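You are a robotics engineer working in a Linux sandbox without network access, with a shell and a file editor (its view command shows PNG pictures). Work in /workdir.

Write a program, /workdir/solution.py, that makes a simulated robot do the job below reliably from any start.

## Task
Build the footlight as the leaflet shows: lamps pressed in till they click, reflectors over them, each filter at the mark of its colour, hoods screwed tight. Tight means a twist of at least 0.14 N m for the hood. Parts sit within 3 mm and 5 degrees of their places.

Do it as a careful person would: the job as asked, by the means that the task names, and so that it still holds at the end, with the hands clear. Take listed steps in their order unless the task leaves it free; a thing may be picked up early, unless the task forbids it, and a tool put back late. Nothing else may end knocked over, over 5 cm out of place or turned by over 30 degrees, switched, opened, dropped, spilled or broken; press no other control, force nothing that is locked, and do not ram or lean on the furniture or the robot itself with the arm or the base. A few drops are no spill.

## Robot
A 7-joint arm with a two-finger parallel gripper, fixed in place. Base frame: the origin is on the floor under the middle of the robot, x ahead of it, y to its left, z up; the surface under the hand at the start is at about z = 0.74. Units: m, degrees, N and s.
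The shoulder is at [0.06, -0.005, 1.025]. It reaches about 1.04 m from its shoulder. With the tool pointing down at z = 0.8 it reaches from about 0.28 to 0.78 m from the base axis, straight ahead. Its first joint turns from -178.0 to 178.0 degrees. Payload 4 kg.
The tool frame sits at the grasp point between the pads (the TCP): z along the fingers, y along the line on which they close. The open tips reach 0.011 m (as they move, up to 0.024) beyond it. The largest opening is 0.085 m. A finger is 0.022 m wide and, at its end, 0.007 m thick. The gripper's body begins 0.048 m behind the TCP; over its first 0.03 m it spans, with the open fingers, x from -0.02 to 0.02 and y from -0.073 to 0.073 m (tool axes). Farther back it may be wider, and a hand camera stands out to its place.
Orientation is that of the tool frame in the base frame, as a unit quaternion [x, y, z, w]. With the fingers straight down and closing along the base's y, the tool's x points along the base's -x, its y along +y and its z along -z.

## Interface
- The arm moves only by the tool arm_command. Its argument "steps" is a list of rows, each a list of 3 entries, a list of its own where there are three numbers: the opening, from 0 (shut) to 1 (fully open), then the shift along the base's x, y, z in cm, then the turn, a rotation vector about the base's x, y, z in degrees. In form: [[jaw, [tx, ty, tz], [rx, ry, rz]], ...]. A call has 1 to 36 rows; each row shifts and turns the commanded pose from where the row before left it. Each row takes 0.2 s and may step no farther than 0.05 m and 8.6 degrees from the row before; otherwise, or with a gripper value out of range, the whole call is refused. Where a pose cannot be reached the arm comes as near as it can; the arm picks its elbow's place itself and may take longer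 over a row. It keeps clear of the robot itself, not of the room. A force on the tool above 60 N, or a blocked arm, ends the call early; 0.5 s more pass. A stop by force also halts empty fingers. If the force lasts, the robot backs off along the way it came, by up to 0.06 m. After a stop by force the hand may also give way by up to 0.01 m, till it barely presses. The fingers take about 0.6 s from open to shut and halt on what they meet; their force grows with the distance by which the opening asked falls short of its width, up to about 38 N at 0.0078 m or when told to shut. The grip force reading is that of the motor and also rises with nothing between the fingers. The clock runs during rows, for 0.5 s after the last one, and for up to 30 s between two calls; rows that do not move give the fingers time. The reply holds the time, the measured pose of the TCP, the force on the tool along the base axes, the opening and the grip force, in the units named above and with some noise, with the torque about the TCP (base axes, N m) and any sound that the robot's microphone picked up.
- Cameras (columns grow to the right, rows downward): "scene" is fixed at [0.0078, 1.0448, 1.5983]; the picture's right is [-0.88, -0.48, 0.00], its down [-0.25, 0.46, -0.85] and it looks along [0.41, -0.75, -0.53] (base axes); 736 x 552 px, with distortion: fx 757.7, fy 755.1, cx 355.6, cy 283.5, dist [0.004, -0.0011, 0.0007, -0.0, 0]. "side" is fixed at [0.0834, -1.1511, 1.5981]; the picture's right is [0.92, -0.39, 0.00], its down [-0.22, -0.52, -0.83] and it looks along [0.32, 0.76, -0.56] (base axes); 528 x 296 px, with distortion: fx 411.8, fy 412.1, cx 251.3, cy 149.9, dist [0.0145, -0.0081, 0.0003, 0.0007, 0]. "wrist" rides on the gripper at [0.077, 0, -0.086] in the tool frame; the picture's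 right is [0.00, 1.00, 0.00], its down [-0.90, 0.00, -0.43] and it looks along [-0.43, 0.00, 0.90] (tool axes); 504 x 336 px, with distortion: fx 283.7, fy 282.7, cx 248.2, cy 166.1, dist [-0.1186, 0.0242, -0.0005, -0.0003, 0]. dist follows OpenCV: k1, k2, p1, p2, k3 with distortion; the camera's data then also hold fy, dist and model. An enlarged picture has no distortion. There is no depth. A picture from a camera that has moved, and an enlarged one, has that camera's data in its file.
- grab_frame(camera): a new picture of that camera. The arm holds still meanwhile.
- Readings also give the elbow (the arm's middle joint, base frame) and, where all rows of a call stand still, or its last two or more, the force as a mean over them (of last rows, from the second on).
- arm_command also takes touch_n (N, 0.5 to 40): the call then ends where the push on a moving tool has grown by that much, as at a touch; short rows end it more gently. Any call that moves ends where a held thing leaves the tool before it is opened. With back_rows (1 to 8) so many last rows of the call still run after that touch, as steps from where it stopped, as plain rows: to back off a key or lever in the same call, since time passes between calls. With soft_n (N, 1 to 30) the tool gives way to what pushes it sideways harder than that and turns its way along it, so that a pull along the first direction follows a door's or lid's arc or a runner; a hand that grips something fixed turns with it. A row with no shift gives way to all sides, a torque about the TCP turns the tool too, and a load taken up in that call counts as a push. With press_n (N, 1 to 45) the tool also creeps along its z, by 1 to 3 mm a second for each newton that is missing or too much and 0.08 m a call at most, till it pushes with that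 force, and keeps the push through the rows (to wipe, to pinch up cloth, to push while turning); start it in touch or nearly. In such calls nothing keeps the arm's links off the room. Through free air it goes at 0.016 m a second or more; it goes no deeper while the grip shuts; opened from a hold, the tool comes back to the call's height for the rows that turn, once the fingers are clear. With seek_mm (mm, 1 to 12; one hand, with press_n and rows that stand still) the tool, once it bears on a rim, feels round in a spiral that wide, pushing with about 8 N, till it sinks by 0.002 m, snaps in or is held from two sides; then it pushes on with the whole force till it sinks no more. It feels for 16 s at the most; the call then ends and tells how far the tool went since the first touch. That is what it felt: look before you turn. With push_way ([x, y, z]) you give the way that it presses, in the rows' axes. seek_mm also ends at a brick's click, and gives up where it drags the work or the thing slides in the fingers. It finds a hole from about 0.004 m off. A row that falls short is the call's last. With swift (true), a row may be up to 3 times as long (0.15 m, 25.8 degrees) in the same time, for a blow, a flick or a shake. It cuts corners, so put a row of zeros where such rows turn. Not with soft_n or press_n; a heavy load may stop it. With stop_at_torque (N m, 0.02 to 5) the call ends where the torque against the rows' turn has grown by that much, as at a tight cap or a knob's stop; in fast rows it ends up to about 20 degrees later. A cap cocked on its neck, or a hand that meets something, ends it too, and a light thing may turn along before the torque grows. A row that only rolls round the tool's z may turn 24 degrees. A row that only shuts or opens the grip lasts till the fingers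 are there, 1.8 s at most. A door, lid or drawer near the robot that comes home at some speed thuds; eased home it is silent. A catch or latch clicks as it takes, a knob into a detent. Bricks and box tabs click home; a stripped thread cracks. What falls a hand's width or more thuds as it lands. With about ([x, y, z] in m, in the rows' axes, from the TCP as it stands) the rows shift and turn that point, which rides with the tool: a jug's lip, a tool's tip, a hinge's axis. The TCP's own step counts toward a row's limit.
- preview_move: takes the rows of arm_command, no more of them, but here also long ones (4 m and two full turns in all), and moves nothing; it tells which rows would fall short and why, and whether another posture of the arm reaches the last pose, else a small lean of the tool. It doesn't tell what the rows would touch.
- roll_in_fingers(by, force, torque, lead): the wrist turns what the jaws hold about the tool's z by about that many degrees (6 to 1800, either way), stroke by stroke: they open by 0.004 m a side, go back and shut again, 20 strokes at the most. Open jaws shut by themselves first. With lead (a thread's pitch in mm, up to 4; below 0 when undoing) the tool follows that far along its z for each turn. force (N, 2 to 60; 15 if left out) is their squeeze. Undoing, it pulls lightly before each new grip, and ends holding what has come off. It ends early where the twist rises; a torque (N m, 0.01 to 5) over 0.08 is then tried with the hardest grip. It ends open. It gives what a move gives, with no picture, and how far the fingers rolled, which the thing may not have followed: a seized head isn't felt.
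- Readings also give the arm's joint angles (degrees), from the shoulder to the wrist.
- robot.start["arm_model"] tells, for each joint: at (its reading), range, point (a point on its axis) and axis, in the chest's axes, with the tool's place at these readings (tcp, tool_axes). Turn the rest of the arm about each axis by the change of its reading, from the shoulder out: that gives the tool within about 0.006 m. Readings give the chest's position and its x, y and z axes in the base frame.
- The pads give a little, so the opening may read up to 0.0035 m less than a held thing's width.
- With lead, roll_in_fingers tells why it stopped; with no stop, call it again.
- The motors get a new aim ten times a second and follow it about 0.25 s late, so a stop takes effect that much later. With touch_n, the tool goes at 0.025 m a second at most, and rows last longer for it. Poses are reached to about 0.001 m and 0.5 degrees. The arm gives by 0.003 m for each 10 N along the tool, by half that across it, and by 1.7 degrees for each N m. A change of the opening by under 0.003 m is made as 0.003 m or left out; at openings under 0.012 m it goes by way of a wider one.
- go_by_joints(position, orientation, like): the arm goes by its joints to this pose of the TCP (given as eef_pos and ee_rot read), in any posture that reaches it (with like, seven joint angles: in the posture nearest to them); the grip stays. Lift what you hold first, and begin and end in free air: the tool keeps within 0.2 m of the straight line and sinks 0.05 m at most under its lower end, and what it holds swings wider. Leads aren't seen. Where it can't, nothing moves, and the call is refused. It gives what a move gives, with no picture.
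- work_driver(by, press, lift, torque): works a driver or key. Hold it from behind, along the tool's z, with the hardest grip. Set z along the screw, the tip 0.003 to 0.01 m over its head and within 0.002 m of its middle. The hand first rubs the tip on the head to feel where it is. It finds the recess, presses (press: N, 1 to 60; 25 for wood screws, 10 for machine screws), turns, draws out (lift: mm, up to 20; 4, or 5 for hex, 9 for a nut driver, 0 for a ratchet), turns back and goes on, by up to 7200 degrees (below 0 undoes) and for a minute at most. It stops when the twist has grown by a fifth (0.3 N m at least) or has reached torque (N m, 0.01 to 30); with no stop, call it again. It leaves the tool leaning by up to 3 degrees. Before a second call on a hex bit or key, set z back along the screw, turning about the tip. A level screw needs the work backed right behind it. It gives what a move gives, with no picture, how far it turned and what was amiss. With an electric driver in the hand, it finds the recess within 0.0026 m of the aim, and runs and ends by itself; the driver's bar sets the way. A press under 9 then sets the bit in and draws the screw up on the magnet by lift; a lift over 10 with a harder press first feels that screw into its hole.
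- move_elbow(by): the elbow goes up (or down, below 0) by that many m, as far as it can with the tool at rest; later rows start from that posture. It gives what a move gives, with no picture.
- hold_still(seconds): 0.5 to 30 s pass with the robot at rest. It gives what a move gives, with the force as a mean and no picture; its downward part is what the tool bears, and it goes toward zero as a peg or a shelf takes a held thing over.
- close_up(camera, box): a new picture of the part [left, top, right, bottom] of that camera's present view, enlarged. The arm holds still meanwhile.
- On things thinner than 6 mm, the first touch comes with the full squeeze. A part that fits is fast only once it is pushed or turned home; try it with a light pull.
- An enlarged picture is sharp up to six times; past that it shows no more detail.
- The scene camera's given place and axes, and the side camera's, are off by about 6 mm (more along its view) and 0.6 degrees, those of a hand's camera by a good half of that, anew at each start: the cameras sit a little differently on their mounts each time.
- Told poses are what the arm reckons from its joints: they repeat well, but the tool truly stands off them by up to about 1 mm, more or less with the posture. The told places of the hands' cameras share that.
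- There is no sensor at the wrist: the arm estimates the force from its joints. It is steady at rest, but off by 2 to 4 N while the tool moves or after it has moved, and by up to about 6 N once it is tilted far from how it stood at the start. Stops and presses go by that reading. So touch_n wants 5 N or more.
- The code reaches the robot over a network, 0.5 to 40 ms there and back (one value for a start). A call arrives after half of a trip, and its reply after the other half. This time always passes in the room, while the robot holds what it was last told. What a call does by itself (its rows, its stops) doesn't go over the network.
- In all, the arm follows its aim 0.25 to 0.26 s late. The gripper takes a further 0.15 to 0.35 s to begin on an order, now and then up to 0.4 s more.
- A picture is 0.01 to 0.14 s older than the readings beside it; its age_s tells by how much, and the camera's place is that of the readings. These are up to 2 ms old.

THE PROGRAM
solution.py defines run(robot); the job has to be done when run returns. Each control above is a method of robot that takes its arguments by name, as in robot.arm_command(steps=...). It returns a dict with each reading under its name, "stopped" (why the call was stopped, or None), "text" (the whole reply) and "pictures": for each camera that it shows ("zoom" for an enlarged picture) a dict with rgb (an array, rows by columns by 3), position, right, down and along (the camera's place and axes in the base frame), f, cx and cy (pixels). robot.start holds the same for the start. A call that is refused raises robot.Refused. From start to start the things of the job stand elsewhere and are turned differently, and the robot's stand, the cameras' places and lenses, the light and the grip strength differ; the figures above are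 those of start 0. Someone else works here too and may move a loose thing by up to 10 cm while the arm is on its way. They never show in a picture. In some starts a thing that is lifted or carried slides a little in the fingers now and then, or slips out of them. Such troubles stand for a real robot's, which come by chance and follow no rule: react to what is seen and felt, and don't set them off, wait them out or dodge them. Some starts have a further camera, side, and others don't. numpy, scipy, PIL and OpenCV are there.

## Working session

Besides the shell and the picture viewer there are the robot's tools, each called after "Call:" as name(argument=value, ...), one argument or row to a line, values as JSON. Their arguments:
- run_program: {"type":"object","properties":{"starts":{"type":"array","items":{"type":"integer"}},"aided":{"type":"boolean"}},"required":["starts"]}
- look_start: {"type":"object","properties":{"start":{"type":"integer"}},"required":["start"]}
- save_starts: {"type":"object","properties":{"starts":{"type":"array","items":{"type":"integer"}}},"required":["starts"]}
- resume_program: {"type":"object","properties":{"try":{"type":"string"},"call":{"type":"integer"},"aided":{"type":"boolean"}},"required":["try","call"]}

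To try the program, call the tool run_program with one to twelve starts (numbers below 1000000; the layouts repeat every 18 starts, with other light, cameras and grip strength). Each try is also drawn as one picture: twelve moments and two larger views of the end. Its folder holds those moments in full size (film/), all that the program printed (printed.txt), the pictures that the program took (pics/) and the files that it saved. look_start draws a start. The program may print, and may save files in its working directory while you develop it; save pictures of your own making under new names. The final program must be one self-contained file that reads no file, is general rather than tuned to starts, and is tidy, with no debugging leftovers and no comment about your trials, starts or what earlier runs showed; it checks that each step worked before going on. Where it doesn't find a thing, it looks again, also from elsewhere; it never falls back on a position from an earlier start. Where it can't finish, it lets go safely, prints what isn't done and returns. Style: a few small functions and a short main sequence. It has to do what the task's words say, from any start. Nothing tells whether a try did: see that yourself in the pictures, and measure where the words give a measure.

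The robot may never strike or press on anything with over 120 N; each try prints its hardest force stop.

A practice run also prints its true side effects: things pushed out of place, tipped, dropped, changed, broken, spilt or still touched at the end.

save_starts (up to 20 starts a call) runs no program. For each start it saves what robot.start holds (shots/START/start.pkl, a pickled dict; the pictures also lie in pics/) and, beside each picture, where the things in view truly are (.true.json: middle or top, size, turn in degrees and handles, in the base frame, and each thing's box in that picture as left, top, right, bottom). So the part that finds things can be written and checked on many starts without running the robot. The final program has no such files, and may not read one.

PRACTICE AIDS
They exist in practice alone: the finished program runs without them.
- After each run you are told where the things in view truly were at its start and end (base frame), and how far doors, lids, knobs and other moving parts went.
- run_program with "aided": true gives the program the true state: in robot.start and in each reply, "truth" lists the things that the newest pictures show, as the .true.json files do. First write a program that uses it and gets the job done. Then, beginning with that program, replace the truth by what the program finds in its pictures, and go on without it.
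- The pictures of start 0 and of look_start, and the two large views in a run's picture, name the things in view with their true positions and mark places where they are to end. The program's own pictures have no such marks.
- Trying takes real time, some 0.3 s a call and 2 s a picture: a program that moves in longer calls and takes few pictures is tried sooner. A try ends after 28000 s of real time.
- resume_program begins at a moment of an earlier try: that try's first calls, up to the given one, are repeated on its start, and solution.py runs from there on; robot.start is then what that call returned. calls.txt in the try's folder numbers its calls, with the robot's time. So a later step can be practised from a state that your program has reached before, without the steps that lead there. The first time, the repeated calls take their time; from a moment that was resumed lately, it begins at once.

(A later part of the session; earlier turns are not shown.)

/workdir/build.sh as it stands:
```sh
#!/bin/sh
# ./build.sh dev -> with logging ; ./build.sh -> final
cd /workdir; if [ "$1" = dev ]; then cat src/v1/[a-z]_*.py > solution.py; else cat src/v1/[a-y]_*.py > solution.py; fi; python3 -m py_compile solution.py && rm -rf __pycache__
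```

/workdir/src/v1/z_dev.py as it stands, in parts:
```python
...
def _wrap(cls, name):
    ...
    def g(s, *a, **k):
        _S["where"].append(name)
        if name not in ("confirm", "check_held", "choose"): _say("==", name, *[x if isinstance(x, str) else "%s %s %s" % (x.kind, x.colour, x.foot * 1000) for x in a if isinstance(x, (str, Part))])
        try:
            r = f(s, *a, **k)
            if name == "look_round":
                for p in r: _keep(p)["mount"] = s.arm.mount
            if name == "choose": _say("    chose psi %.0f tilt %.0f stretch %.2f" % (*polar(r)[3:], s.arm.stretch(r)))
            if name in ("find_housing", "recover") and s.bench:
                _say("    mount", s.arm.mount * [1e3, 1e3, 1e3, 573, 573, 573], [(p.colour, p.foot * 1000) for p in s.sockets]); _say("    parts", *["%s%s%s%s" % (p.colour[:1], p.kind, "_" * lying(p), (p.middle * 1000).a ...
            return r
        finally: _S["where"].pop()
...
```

```bash
cd /workdir && sed -i 's/"_" \* lying(p)/"_" * int(lying(p))/' src/v1/z_dev.py && ./build.sh dev && cut -c1-210 runs/013_start36/trace.txt | grep -v "^  File\|^    *[~r]" | head -50 | tail -36
```

```text
  #23 arm_ 3  t28 [ 375.2  332.5 1078.7] F [-1.7 -1.5 -0.9] gap 3.2 q [36, 6, -12, 96, 5, 56, -9]  
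  #25 arm_ 3  t29 [ 299.7  264.6 1081.1] F [ 0.8  1.7 -0.6] gap 3.2 q [35, 6, -13, 93, 1, 80, -7]  
  #27 arm_ 13  t36 [ 469.  -110.4  985.5] F [-0.6  0.2 -3. ] gap 3.2 q [-6, 24, 12, 87, -4, 77, 6]  
    fit[12] find_housing socket 0.88 [ 435.7 -103.5  789.9] d [-0.3 -0.8  3.4] dtool [-0.6  0.9 -3.3] turn 0.0
  #29 arm_ 13  t39 [ 401.9 -175.9  918.9] F [ 0.6 -0.1 -2. ] gap 3.2 q [-8, 22, 33, 108, -22, 58, -51]  
  #30 arm_ 1  t41 [ 401.5 -177.2  893.7] F [-0.5  1.9  0.1] gap 3.2 q [-10, 24, 31, 110, -25, 54, -48]  
    fit[13] find_housing socket 0.91 [ 390.1 -182.6  790.6] d [-9.9 -0.6  4.1] dtool [ 2.3  9.4 -4.5] turn 0.0
  #32 arm_ 1  t42 [ 401.6 -176.5  920.9] F [-1.6 -0.3 -1.9] gap 3.2 q [-9, 22, 33, 108, -22, 58, -50]  
  #33 arm_ 5  t44 [436.7 -96.5 920.1] F [-2.2 -2.6 -1.9] gap 3.2 q [0, 22, 28, 107, -21, 58, -54]  
  #34 arm_ 1  t44 [436.2 -97.5 893.9] F [-0.7 -1.3  0.8] gap 3.2 q [0, 24, 27, 109, -23, 54, -52]  
    fit[14] find_housing socket 0.89 [ 427.  -105.2  790.7] d [-9.  -2.6  4.2] dtool [ 2.4  8.8 -4.6] turn 0.0
  #36 arm_ 1  t45 [435.8 -97.2 919.9] F [-1.2 -0.2 -2. ] gap 3.2 q [0, 22, 28, 107, -21, 58, -54]  
  #37 arm_ 5  t47 [471.7 -16.6 920.4] F [-2.6 -1.  -1.5] gap 3.2 q [9, 24, 24, 103, -19, 59, -59]  
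  #38 arm_ 1  t48 [471.  -17.9 894.2] F [-0.3  0.4 -2.8] gap 3.2 q [7, 26, 22, 105, -21, 55, -56]  
    fit[15] find_housing socket 0.88 [463.6 -27.4 790.8] d [-8.4 -4.   4.3] dtool [ 2.3  8.9 -4.6] turn 0.0
  #40 arm_ 1  t49 [471.3 -18.5 920.6] F [-1.8 -0.7 -0.8] gap 3.2 q [8, 23, 23, 103, -20, 58, -57]  
  #41 arm_ 5  t51 [506.4  62.3 919.4] F [-1.6 -1.4 -0.8] gap 3.2 q [16, 28, 20, 95, -19, 61, -62]  
  #42 arm_ 1  t51 [506.1  61.7 894.3] F [-0.4 -1.3  1.3] gap 3.2 q [15, 30, 19, 97, -20, 57, -60]  
    fit[16] find_housing socket 0.89 [500.7  50.3 790.7] d [-7.3 -5.7  4.2] dtool [ 2.8  8.6 -4.6] turn 0.0
  #44 arm_ 1  t52 [506.1  61.8 920.2] F [-0.5  0.2 -2.5] gap 3.2 q [15, 28, 19, 96, -19, 61, -61]  
  #45 arm_ 25  t58 [508.6  50.4 920.2] F [-0.9 -0.6 -0.6] gap 3.2 q [3, 28, -12, 94, 15, 60, 63]  
  #46 arm_ 1  t59 [506.9  49.3 893.7] F [-1.5  0.4 -1.5] gap 3.2 q [3, 30, -12, 97, 16, 56, 62]  
    fit[17] find_housing socket 0.87 [505.2  62.7 790.3] d [-2.8  6.7  3.8] dtool [ 5.9 -3.2 -4.6] turn 0.0
  #48 arm_ 1  t60 [507.3  49.7 921.3] F [-0.6 -0.8 -2.8] gap 3.2 q [2, 28, -12, 94, 15, 60, 64]  
  #49 arm_ 5  t61 [470.6 -29.5 919.9] F [ 0.8 -1.2 -1.6] gap 3.2 q [-5, 23, -10, 102, 13, 57, 65]  
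  #50 arm_ 1  t62 [471.1 -29.5 894.2] F [-0.5  2.7  0.7] gap 3.2 q [-5, 26, -9, 104, 15, 53, 64]  
    fit[18] find_housing socket 0.86 [470.1 -15.8 790.3] d [-1.9  7.5  3.8] dtool [ 6.3 -3.5 -4.7] turn 0.0
  #52 arm_ 1  t63 [470.9 -28.6 920.5] F [-1.  -1.4 -3.6] gap 3.2 q [-5, 23, -10, 102, 14, 57, 65]  
  #53 arm_ 5  t65 [ 433.3 -109.3  919.4] F [-2.6  0.7 -1.8] gap 3.2 q [-15, 20, -6, 107, 12, 54, 68]  
  #54 arm_ 1  t65 [ 434.3 -107.6  893.8] F [-2.   0.5 -0.1] gap 3.2 q [-14, 23, -5, 109, 13, 50, 67]  
    fit[19] find_housing socket 0.87 [435.1 -95.1 789.8] d [-0.9  7.6  3.3] dtool [ 6.1 -3.8 -4.2] turn 0.0
  #56 arm_ 1  t67 [ 434.1 -107.2  921.1] F [-0.2 -0.7  0.1] gap 3.2 q [-14, 20, -6, 106, 12, 55, 68]  
  #57 arm_ 5  t68 [ 396.6 -188.2  919.7] F [-0.5 -0.7 -1.1] gap 3.2 q [-24, 20, -1, 107, 10, 54, 72]  
  #58 arm_ 1  t69 [ 396.  -186.9  893.3] F [-2.7  1.1 -1. ] gap 3.2 q [-23, 22, -1, 110, 11, 49, 70]  
    fit[20] find_housing socket 0.84 [ 400.3 -174.4  790.4] d [0.3 7.6 3.9] dtool [ 5.8 -4.  -4.8] turn 0.0
    mount [-2.9  2.1  6.4 -2.1  0.  -0.5] [('yellow', array([ 394.5, -177.6,  786.5])), ('blue', array([430.2, -99.4, 786.5])), ('green', array([465.8, -21. , 786.5])), ('red', array([501.8,  56.9, 786.5]))]
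```

Call:
run_program(
  starts=[36],
)

```text
start 36: the program ran to its end; ended at 435 s after 390 calls; force stops 0; side effects: none; picture: runs/014_start36/film.png
truly, at the start (base frame, m): footlight housing middle [0.448, -0.061, 0.768], turned -115.0 degrees; reflector middle [0.657, 0.344, 0.76], turned 107.0 degrees; red filter middle [0.652, 0.041, 0.75], turned 114.0 degrees; reflector middle [0.685, 0.152, 0.76], turned -77.0 degrees; green filter middle [0.686, -0.162, 0.75], turned -70.0 degrees; reflector middle [0.768, 0.394, 0.76], turned 27.0 degrees; blue filter middle [0.736, 0.039, 0.75], turned -80.0 degrees; reflector middle [0.733, 0.266, 0.76], turned 59.0 degrees; yellow filter middle [0.665, -0.075, 0.75], turned -41.0 degrees; lamp middle [0.42, 0.265, 0.748], turned 90.0 degrees; hood middle [0.427, -0.306, 0.77], turned -136.0 degrees; lamp middle [0.423, 0.19, 0.748], turned 107.0 degrees; hood middle [0.504, -0.46, 0.77], turned 55.0 degrees; lamp middle [0.474, 0.235, 0.748], turned -162.0 degrees; hood middle [0.683, -0.249, 0.77], turned -129.0 degrees; lamp middle [0.649, 0.217, 0.748], turned -48.0 degrees
truly, at the end (base frame, m): footlight housing middle [0.448, -0.061, 0.768], turned -115.0 degrees; reflector middle [0.657, 0.344, 0.76], turned 107.0 degrees; red filter middle [0.652, 0.041, 0.75], turned 114.0 degrees; reflector middle [0.685, 0.152, 0.76], turned -77.0 degrees; green filter middle [0.686, -0.162, 0.75], turned -70.0 degrees; reflector middle [0.768, 0.394, 0.76], turned 27.0 degrees; blue filter middle [0.736, 0.039, 0.75], turned -80.0 degrees; reflector middle [0.733, 0.266, 0.76], turned 59.0 degrees; yellow filter middle [0.665, -0.075, 0.75], turned -41.0 degrees; lamp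 middle [0.43, -0.1, 0.804], turned -12.0 degrees; hood middle [0.427, -0.306, 0.77], turned -136.0 degrees; lamp middle [0.394, -0.178, 0.804], turned -25.0 degrees; hood middle [0.504, -0.46, 0.77], turned 55.0 degrees; lamp middle [0.466, -0.022, 0.804], turned -46.0 degrees; hood middle [0.683, -0.249, 0.77], turned -129.0 degrees; lamp middle [0.649, 0.217, 0.748], turned -48.0 degrees
#229 Mishap: the arm fell short
#269 Mishap: the arm fell short
#309 Mishap: the arm fell short
#349 Mishap: the arm fell short
#389 Mishap: the arm fell short
#389 Not finished: too many mishaps
real 395 s, cpu 41 s
```

```bash
cd /workdir; ls; wc -l src/v1/*; cat build.sh; cat src/v1/a_base.py src/v1/b_vision.py
```

```text
build.sh
pics
runs
shots
solution.py
src
start0
tmp
   87 src/v1/a_base.py
  121 src/v1/b_vision.py
  131 src/v1/c_map.py
  155 src/v1/d_arm.py
  300 src/v1/e_job.py
   63 src/v1/z_dev.py
  857 total
#!/bin/sh
# ./build.sh dev -> with logging ; ./build.sh -> final
cd /workdir; if [ "$1" = dev ]; then cat src/v1/[a-z]_*.py > solution.py; else cat src/v1/[a-y]_*.py > solution.py; fi; python3 -m py_compile solution.py && rm -rf __pycache__
"""Builds the footlight: lamps, reflectors, filters and hoods, in the leaflet's order.

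All seeing is done with the wrist camera. A pose of the hand is [x, y, z, yaw, tilt]:
the camera's side faces along yaw, and the fingers swing towards yaw by tilt.
"""
import itertools
import warnings
from dataclasses import dataclass, field, replace

import cv2
import numpy as np
from scipy import ndimage
from scipy.optimize import least_squares, minimize
from scipy.spatial.distance import cdist
from scipy.spatial.transform import Rotation

MM = 0.001
X, Y, UP = np.eye(3)
TABLE = 0.74
DECK = TABLE + 38.5 * MM
BOSS = TABLE + 46.5 * MM
PITCH = 85 * MM

# Every part is round: its (radius, height) in mm, from the foot upwards.
PROFILE = {
    "socket": [(23, -1.2), (21.8, 0), (8.9, 0), (8.9, 9.2), (8.2, 10), (5.7, 10)],
    "lamp": [(3.6, 0), (4.5, 1), (4.5, 8), (8, 8), (8, 25), (6.2, 28), (3, 30)],
    "reflector": [(21.8, 0), (21.8, 38.6), (21.3, 39.2), (19.3, 39.2)],
    "filter": [(18.5, 0), (18.5, 5), (21.7, 5), (21.7, 13), (16.1, 13), (16.1, 14.5), (12.2, 14.5),
               (12.2, 16), (8.1, 16), (8.1, 17.4), (4.1, 17.4), (4.1, 18.8)],
    "hood": [(27.3, 0), (27.7, 58), (25.5, 60.2), (17.8, 60.2)],
}


class Mishap(Exception):
    """A step did not go as it should."""


@dataclass(eq=False)
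class Part:
    kind: str
    foot: np.ndarray
    axis: np.ndarray = field(default_factory=UP.copy)
    colour: str = ""
    score: float = 0.0

    @property
    def radius(self):
        return max(PROFILE[self.kind])[0] * MM

    @property
    def length(self):
        return PROFILE[self.kind][-1][1] * MM

    @property
    def middle(self):
        return self.foot + self.axis * self.length / 2

    def moved(self, shift, turn=np.eye(3)):
        return replace(self, foot=turn @ self.foot + shift, axis=turn @ self.axis)


def unit(vector):
    return vector / np.linalg.norm(vector)


def heading(degrees):
    return np.array([np.cos(np.radians(degrees)), np.sin(np.radians(degrees)), 0.0])


def bearing(vector):
    return np.degrees(np.arctan2(vector[1], vector[0]))


def wrapped(degrees):
    return (degrees + 180) % 360 - 180


def apart(a, b):
    """Distance as seen from above."""
    return np.linalg.norm((a[..., :2] - b[..., :2]), axis=-1)


def attitude(yaw, tilt):
    return Rotation.from_euler("ZYX", [yaw, -tilt, 180], degrees=True).as_matrix()


# ---------------------------------------------------------------- measuring one part

def camera_frame(picture, mount):
    """The camera's true place and axes; mount is its shift and turn from the told ones."""
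    told = np.column_stack([picture["right"], picture["down"], picture["along"]])
    return picture["position"] + told @ mount[:3], told @ Rotation.from_rotvec(mount[3:]).as_matrix()


class View:
    """An undistorted picture of the wrist camera."""

    def __init__(self, picture, mount):
        self.picture = picture
        self.eye, self.axes = camera_frame(picture, mount)
        self.log = np.log(picture["rgb"].astype(np.float32) + 20)
        self.slopes = {}

    def project(self, points):
        seen = (points - self.eye) @ self.axes
        flat = seen[..., :2] / np.maximum(seen[..., 2:], MM)
        return (flat * self.picture["f"] + [self.picture["cx"], self.picture["cy"]]).astype(np.float32)

    def edges(self, points, tangents, blur):
        """How steeply the colour changes across and along an outline."""
        if blur not in self.slopes:
            self.slopes[blur] = np.gradient(cv2.GaussianBlur(self.log, (0, 0), blur) * blur, axis=(1, 0))
        at = self.project(points)
        way = self.project(points + 0.3 * MM * tangents) - at
        way /= np.linalg.norm(way, axis=-1, keepdims=True) + 1e-9
        right, down = (cv2.remap(slope, at, None, cv2.INTER_LINEAR) for slope in self.slopes[blur])
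        return (np.linalg.norm(right * way[..., 1:] - down * way[..., :1], axis=-1),
                np.linalg.norm(right * way[..., :1] + down * way[..., 1:], axis=-1))

    def agreement(self, points, tangents, blur):
        """Near 1 where the picture has edges all along an outline, near 0 where it has none."""
        across, along = self.edges(points, tangents, blur)
        return np.mean((across ** 2 - along ** 2) / (across ** 2 + along ** 2 + 0.02 ** 2), axis=-1)


def outline(part, eye, spacing=1.2):
    """Points on the part's edges and flanks that show from the eye, and their tangents."""
    profile = np.array(PROFILE[part.kind], float)
    sight = (eye - part.foot) / MM
    front = unit(sight - (sight @ part.axis) * part.axis + 1e-6)
    frame = np.array([front, np.cross(part.axis, front), part.axis])
    sight = frame @ sight
    samples = []
    for r, h in profile:
        angles = np.linspace(0, 2 * np.pi, int(2 * np.pi * r / spacing), endpoint=False)
        samples += [(r * c, r * s, h, -s, c, 0) for c, s in zip(np.cos(angles), np.sin(angles))]
    for (r0, h0), (r1, h1) in zip(profile, profile[1:]):
        graze = (r0 + (r1 - r0) * (sight[2] - h0) / (h1 - h0)) / sight[0] if h1 > h0 else 1
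        for side in (-1, 1) if abs(graze) < 1 else ():
            out = np.array([graze, side * np.sqrt(1 - graze ** 2), 0])
            a, b = r0 * out + h0 * UP, r1 * out + h1 * UP
            samples += [(*p, *unit(b - a)) for p in np.linspace(a, b, int((h1 - h0) / spacing) + 2)[1:-1]]
    points, tangents = np.hsplit(np.array(samples), 2)
    rays = (sight - points) / np.linalg.norm(sight - points, axis=1, keepdims=True)
    ahead = points + np.geomspace(0.5, 50, 14)[:, None, None] * rays
    solid = np.interp(ahead[..., 2], profile[:, 1] + np.arange(len(profile)) * 1e-6, profile[:, 0], 0, 0)
    shown = (np.hypot(ahead[..., 0], ahead[..., 1]) > solid - 0.1).all(axis=0)
    return part.foot + points[shown] @ frame * MM, tangents[shown] @ frame


def refine(view, part, shifts, pivots, blur):
    """Shift and turn the part a little, in the given ways, till its outline lies on edges."""
    points, tangents = outline(part, view.eye)

    def motion(x):
        turn = Rotation.from_rotvec(0.08 * x[len(shifts):] @ np.reshape(pivots, (-1, 3))).as_matrix()
        return part.middle - turn @ part.middle + x[:len(shifts)] @ np.array(shifts) * MM, turn

    def cost(x):
        shift, turn = motion(x)
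        return -np.sqrt(view.edges(points[None] @ turn.T + shift, tangents @ turn.T, blur)[0]).mean()

    simplex = np.eye(len(shifts) + len(pivots) + 1)[:, 1:] * 0.3 * blur
    best = minimize(cost, simplex[0], method="Nelder-Mead", options=dict(initial_simplex=simplex, xatol=0.02))
    return part.moved(*motion(best.x))


def fit(view, guesses, shifts=(X, Y), pivots=(), reach=8 * MM):
    """The best match to the picture within reach of the guesses, with its score."""
    steps = np.arange(-reach, reach + 1e-9, 0.7 * MM)
    offsets = np.stack(np.meshgrid(steps, steps), -1).reshape(-1, 2) @ np.array(shifts[:2])
    rough, fine = [], []
    for guess in guesses:
        points, tangents = outline(guess, view.eye, spacing=2.4)
        scores = view.agreement(points + offsets[:, None], tangents, 3)
        rough.append(replace(guess.moved(offsets[scores.argmax()]), score=scores.max()))
    for part in sorted(rough, key=lambda part: -part.score)[:3]:
        for blur in (2, 1):
            part = refine(view, part, shifts, pivots, blur)
        points, tangents = outline(part, view.eye)
        fine.append(replace(part, score=float(view.agreement(points[None], tangents, 1)[0])))
    return max(fine, key=lambda part: part.score)


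def fit_in_depth(view, part, depths, pivots=(), reach=8 * MM):
    """As fit, but the part's distance is taken from its size in the picture."""
    ray = unit(part.middle - view.eye)
    sideways = unit(np.cross(view.axes[:, 1], ray))
    guesses = [part.moved(ray * depth * MM) for depth in depths]
    return fit(view, guesses, (sideways, np.cross(ray, sideways), 3 * ray), pivots, reach)


def calibrate(sightings, count):
    """The camera's mount and the sockets' places, from (socket's number, view, where it saw the foot)."""
    def misfit(x):
        mount, feet = x[:6], x[6:].reshape(-1, 2)
        errors = [mount / [3 * MM, 3 * MM, 8 * MM, 0.006, 0.006, 0.006]]
        for number, view, foot in sightings:
            eye, axes = camera_frame(view.picture, mount)
            errors.append((eye + axes @ view.axes.T @ (foot - view.eye) - [*feet[number], BOSS]) / (0.4 * MM))
        return np.concatenate(errors)

    x = least_squares(misfit, np.zeros(6 + 2 * count), x_scale=MM).x
    x = least_squares(misfit, x, x_scale=MM, loss="soft_l1").x
    return x[:6], [np.array([*foot, BOSS]) for foot in x[6:].reshape(-1, 2)]
```

```bash
cd /workdir; cat src/v1/c_map.py src/v1/d_arm.py
```

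```text
# ---------------------------------------------------------------- mapping the table

CELL = 2 * MM
GRID = np.stack(np.meshgrid(np.arange(0.15, 1.05, CELL), np.arange(-0.9, 0.8, CELL), TABLE, indexing="ij"), -1)[:, :, 0]
FINGER_SHADOW = MM * np.array([(x, side * y, z) for x in (-13, 13) for side in (-1, 1)
                               for y, z in [(14, 27), (38, -20), (75, -55)]])
# Colours as multiples of the table's own colour.
COLOURS = {"red": (1.1, 0.36, 0.37), "green": (0.37, 0.9, 0.6), "blue": (0.34, 0.6, 1.3), "yellow": (1.27, 1.1, 0.35)}
TINTS = {**COLOURS, "table": (0.95, 0.95, 0.95), "wood": (1.1, 0.88, 0.7), "pale": (1.1, 1.2, 1.42),
         "grey": (0.52, 0.56, 0.66), "black": (0.22, 0.24, 0.26)}


def tint(colours):
    """The names of the nearest tints; hue counts for more than brightness."""
    misses = colours[..., None, :] - np.log(list(TINTS.values()), dtype=np.float32)
    misses -= 0.75 * misses.mean(-1, keepdims=True)
    names = np.array(list(TINTS))[(misses ** 2).sum(-1).argmin(-1)]
    return np.where(np.isnan(colours[..., 0]), "unseen", names)


def cell_of(point):
    return tuple(np.round((point - GRID[0, 0])[:2] / CELL).astype(int))


def summits(image, least):
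    """The cells where the image peaks above a value, the highest first."""
    cells = np.argwhere((image > least) & (image == ndimage.maximum_filter(image, 11)))
    return sorted(map(tuple, cells), key=lambda cell: -image[cell])


def main_patch(mask):
    """The convex hull of the mask's large patches."""
    patches, count = ndimage.label(ndimage.binary_opening(mask, iterations=2))
    sizes = np.bincount(patches.ravel())
    hull = np.zeros(mask.shape)
    if count:
        cells = np.argwhere((patches > 0).T & (sizes > sizes[1:].max() / 8)[patches.T])
        cv2.fillConvexPoly(hull, cv2.convexHull(cells.astype(np.int32)), 1)
    return hull > 0


class Survey:
    """The table from above. A thing's top is sharp where the views are laid together at its height."""

    def __init__(self, pictures, mount):
        self.views = [View(picture, mount) for picture in pictures]
        for view in self.views:
            fingers = view.project(view.picture["tcp"] + FINGER_SHADOW @ view.picture["tool"].T)
            cv2.fillConvexPoly(view.log, cv2.convexHull(fingers.astype(np.int32)), [np.nan] * 3)
        self.white = np.float32(0)
        central = (abs(GRID[..., 0] - 0.55) < 0.2) & (abs(GRID[..., 1] + 0.1) < 0.4)
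        self.white = np.nanmedian(self.fused(0)[central], axis=0)
        self.ground = tint(self.fused(0.005))
        self.table = ndimage.binary_erosion(main_patch(self.ground == "table"), iterations=7)

    def layers(self, height):
        return np.array([cv2.remap(view.log, view.project(GRID + height * UP), None, cv2.INTER_LINEAR,
                                   borderValue=[np.nan] * 3) - self.white for view in self.views])

    def fused(self, height):
        """The median of the views that show each cell."""
        layers = np.sort(self.layers(height), axis=0)
        last = np.maximum(np.isfinite(layers).sum(0, keepdims=True) - 1, 0)
        return (np.take_along_axis(layers, last // 2, 0) + np.take_along_axis(layers, (last + 1) // 2, 0))[0] / 2

    def rings(self, height, radii, within):
        """Yields the places of circles at a height, with the tints inside and around them."""
        ways = []
        for layer in self.layers(height):
            dx, dy = np.gradient(cv2.GaussianBlur(layer, (5, 5), 0.8), axis=(0, 1))
            ways.append(((dx + 1j * dy) ** 2).sum(-1) / ((dx ** 2 + dy ** 2).sum(-1) + 0.03 ** 2))
        ways = np.nan_to_num(np.nanmean(ways, axis=0))
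        dx, dy = np.mgrid[-16:17, -16:17] * CELL / MM
        weights = sum(np.exp(-0.35 * (np.hypot(dx, dy) - radius) ** 2) for radius in radii)
        kernel = weights / weights.sum() * np.exp(2j * np.arctan2(dy, dx))
        scores = cv2.filter2D(ways.real, -1, kernel.real) + cv2.filter2D(ways.imag, -1, kernel.imag)
        colours = self.fused(height)
        for cell in summits(scores * within, 0.55):
            away = apart(GRID, GRID[cell]) / MM
            inside, around = (np.nanmedian(colours[band], axis=0) for band in (away < 15, abs(away - 29) < 3))
            yield GRID[cell], str(tint(inside)), str(tint(around))

    def sockets(self):
        """The housing's four sockets, each with the colour of its mark; none unless all are found."""
        found = [at for at, inside, around in self.rings(BOSS - TABLE, [22], self.table) if around == "grey"]
        marks = tint(self.fused(DECK - TABLE))
        for first, last in itertools.permutations(found, 2):
            row = np.linspace(first, last, 4)
            if abs(apart(first, last) - 3 * PITCH) < 15 * MM and cdist(row, found).min(1).max() < 8 * MM:
                colours = [str(marks[cell_of(at + 42 * MM * unit(np.cross(UP, last - first)))]) for at in row]
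                if set(colours) == set(COLOURS):
                    return [Part("socket", at + (BOSS - TABLE) * UP, colour=name) for at, name in zip(row, colours)]
        return []

    def upright_parts(self, within):
        """The hoods, filters and reflectors that stand on the table."""
        parts = []
        for kind, height, radii, insides in [("hood", 0.06, [17.8, 27], ["black"]), ("filter", 0.012, [21.7], COLOURS),
                                             ("reflector", 0.039, [19, 22], ["grey"])]:
            for at, inside, _ in self.rings(height, radii, within):
                if inside in insides and all(apart(at, part.foot) > 0.04 for part in parts):
                    parts.append(Part(kind, at, colour=inside if kind == "filter" else ""))
        return parts

    def lamps(self, height, within):
        """The places of small bright spots at a height."""
        bright = np.fmax(self.fused(height)[..., 2], 0)
        spots = cv2.GaussianBlur(bright, (0, 0), 2) - cv2.GaussianBlur(bright, (0, 0), 7)
        return [GRID[cell] + 8 * MM * UP for cell in summits(spots * within, 0.15)]


class Bench:
    """What is on the table: the loose parts, the bare places, and the fixed things in the hand's way."""

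    def __init__(self, survey, sockets):
        centre, along = (sockets[0].foot + sockets[-1].foot) / 2, unit(sockets[-1].foot - sockets[0].foot)
        housing = (abs((GRID - centre) @ along) < 0.18) & (abs((GRID - centre) @ np.cross(UP, along)) < 0.055)
        room = survey.table & ~housing
        leaflet = main_patch((survey.ground == "pale") & room)
        rack = main_patch((survey.ground == "wood") & room)
        room &= ~leaflet
        self.parts = survey.upright_parts(room)
        for part in self.parts:
            room &= apart(GRID, part.foot) > part.radius + 4 * MM
        self.parts += [Part("lamp", at) for at in survey.lamps(0.033, room & rack)]
        self.parts += [Part("lamp", at - 15 * MM * X, X) for at in survey.lamps(0.01, room & ~rack)]
        self.bare = ndimage.distance_transform_edt(room & (survey.ground == "table")) * CELL
        tops = np.select([leaflet, housing, rack], [TABLE + 0.28, DECK, TABLE + 0.016])
        self.fixed = np.array([(*GRID[i, j, :2], 4 * MM, tops[i, j]) for i, j in np.argwhere(tops[::3, ::3]) * 3])


# ---------------------------------------------------------------- the arm

CAMERA = np.array([0.077, 0, -0.086])
CRUISE = TABLE + 0.18
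STILL = [[0, 0, 0], [0, 0, 0]]


def tip_reach(gap):
    """How far the finger tips stand out beyond the TCP."""
    return np.interp(gap / MM, [16, 44, 56, 70, 85], [24, 21.5, 19, 15.7, 11]) * MM


def hand_points(gap):
    """Points on the fingers, the gripper and the camera, in the tool frame."""
    pad, tip = gap / 2 / MM, tip_reach(gap) / MM
    boxes = [((-11, 11), (pad, pad + 8), (tip - 18, tip)), ((-11, 11), (pad, pad + 18), (tip - 37, tip - 20)),
             ((-15, 15), (pad, pad + 31), (tip - 62, tip - 44)), ((-20, 20), (0, 73), (-78, -48)),
             ((-58, 38), (0, 38), (-120, -70)), ((64, 90), (0, 15), (-111, -85)), ((-45, 72), (0, 46), (-200, -125))]
    points = np.array([point for box in boxes for point in itertools.product(*(np.linspace(*span, 3) for span in box))])
    return np.vstack([points, points * [1, -1, 1]]) * MM


def raised(pose, by):
    return pose + [0, 0, by, 0, 0]


def polar(pose):
    """A pose as radius, azimuth, height, yaw from the radius, and tilt."""
    return np.array([np.hypot(*pose[:2]), bearing(pose), pose[2], wrapped(pose[3] - bearing(pose)), pose[4]])


def route(start, goal):
    """Poses from over the start to over the goal, round the base and inside the leaflet's distance."""
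    ends = np.maximum([polar(start), polar(goal)], [0, -360, CRUISE, -360, -360])
    near = np.minimum(ends, [0.66, 360, 2, 360, 360])
    middle = near.mean(0) * [1, 1, 1, 1, max(0, 1 - abs(near[1, 3] - near[0, 3]) / 90)]
    corners = [ends[0], *np.linspace(near[0], middle, 3), *np.linspace(middle, near[1], 3)[1:], ends[1]]
    return [np.array([*heading(azimuth)[:2] * r, z, azimuth + yaw, tilt]) for r, azimuth, z, yaw, tilt in corners]


def viewing(point, yaw, tilt, distance):
    """The pose from which the camera sees the point just past the finger tips."""
    return np.array([*point - attitude(yaw, tilt) @ (CAMERA + distance * np.array([-0.28, 0, 0.96])), yaw, tilt])


class Arm:
    def __init__(self, robot):
        self.robot, self.reading = robot, robot.start
        self.camera = robot.start["pictures"]["wrist"]
        self.shoulder = np.add(robot.start["chest position"], robot.start["arm_model"]["point"][1])
        self.mount = np.zeros(6)
        self.opening = robot.start["finger_gap"]

    @property
    def tcp(self):
        return np.array(self.reading["eef_pos"], float)

    @property
    def tool(self):
        return Rotation.from_quat(self.reading["ee_rot"]).as_matrix()

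    @property
    def pose(self):
        yaw = bearing(self.tool[:, 1]) + 90
        return np.array([*self.tcp, yaw, np.degrees(np.arcsin(self.tool[2, 0]))])

    @property
    def gap(self):
        return self.reading["finger_gap"]

    def stretch(self, pose):
        """How far the wrist is from the shoulder."""
        return np.linalg.norm(pose[:3] - 0.31 * attitude(*pose[3:])[:, 2] - self.shoulder)

    def rows(self, poses, stride):
        """Rows that lead from the present pose through the poses."""
        rows, at, tool = [], self.tcp, self.tool
        for pose in poses:
            turn = Rotation.from_matrix(attitude(*pose[3:]) @ tool.T).as_rotvec(degrees=True)
            count = int(np.ceil(max(np.linalg.norm(pose[:3] - at), np.linalg.norm(turn) / 200) / stride))
            rows += [[((pose[:3] - at) * 100 / count).tolist(), (turn / count).tolist()] for _ in range(count)]
            at, tool = pose[:3], attitude(*pose[3:])
        return rows

    def command(self, rows, **options):
        self.reading = self.robot.arm_command(steps=[[min(self.opening / 0.085, 1), *row] for row in rows], **options)
        return self.reading

    def can_reach(self, pose):
        rows = self.rows([*route(self.pose, pose), pose], stride=0.5)
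        return "would fall short" not in self.robot.preview_move(steps=[[1, *row] for row in rows])

    def move(self, *poses):
        """Go through free air."""
        rows = self.rows(poses, stride=0.04)
        for first in range(0, len(rows), 36):
            if self.command(rows[first:first + 36])["stopped"]:
                raise Mishap(self.reading["stopped"])
        if np.linalg.norm(self.tcp - poses[-1][:3]) > 8 * MM:
            raise Mishap("the arm fell short")

    def settle(self, pose):
        for _ in range(3):
            if np.linalg.norm(self.tcp - pose[:3]) > 0.4 * MM:
                self.move(pose)

    def rise(self):
        if self.tcp[2] < CRUISE - 0.01:
            self.move(raised(self.pose, CRUISE - self.tcp[2]))

    def travel(self, pose):
        """Go up, across, and down to the pose."""
        self.rise()
        self.move(*route(self.pose, pose))
        if self.tcp[2] > pose[2] + 2 * MM:
            self.move(pose)

    def lower(self, pose):
        """Go gently till the pose or a touch; returns the height that is left."""
        self.command(self.rows([pose], stride=5 * MM), touch_n=6)
        return self.tcp[2] - pose[2]

    def press(self, force, seconds, **options):
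        return self.command([STILL] * round(seconds / 0.2), press_n=force, push_way=[0, 0, -1], **options)

    def grip(self, opening):
        self.opening = opening
        self.command([STILL])

    def unwind(self):
        """Take up a plain posture over the table, with the camera facing outwards."""
        azimuth = bearing(self.tcp)
        self.reading = self.robot.go_by_joints(position=(heading(azimuth) * 0.42 + (TABLE + 0.34) * UP).tolist(),
                                               orientation=Rotation.from_matrix(attitude(azimuth, 0)).as_quat().tolist(),
                                               like=[azimuth, 10, 0, 95, 0, 75, 0])

    def picture(self, box):
        picture = self.robot.close_up(camera="wrist", box=[int(edge) for edge in box])["pictures"]["zoom"]
        return {**picture, "tcp": self.tcp, "tool": self.tool}

    def overview(self):
        return self.picture([0, 0, *self.camera["rgb"].shape[1::-1]])

    def look(self, part, margin=12 * MM):
        """An enlarged view of the part."""
        eye = self.tcp + self.tool @ CAMERA
        along = self.tool @ [-0.43, 0, 0.9]
        axes = np.column_stack([self.tool[:, 1], np.cross(along, self.tool[:, 1]), along])
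        seen = (part.middle - eye) @ axes - self.mount[:3]
        centre = seen[:2] / seen[2] * self.camera["f"] + [self.camera["cx"], self.camera["cy"]]
        half = np.array([1.5, 1]) * (max(part.radius, part.length / 2) + margin) / seen[2] * self.camera["f"]
        size = self.camera["rgb"].shape[1::-1]
        return View(self.picture([*np.maximum(centre - half, 0), *np.minimum(centre + half, size)]), self.mount)
```

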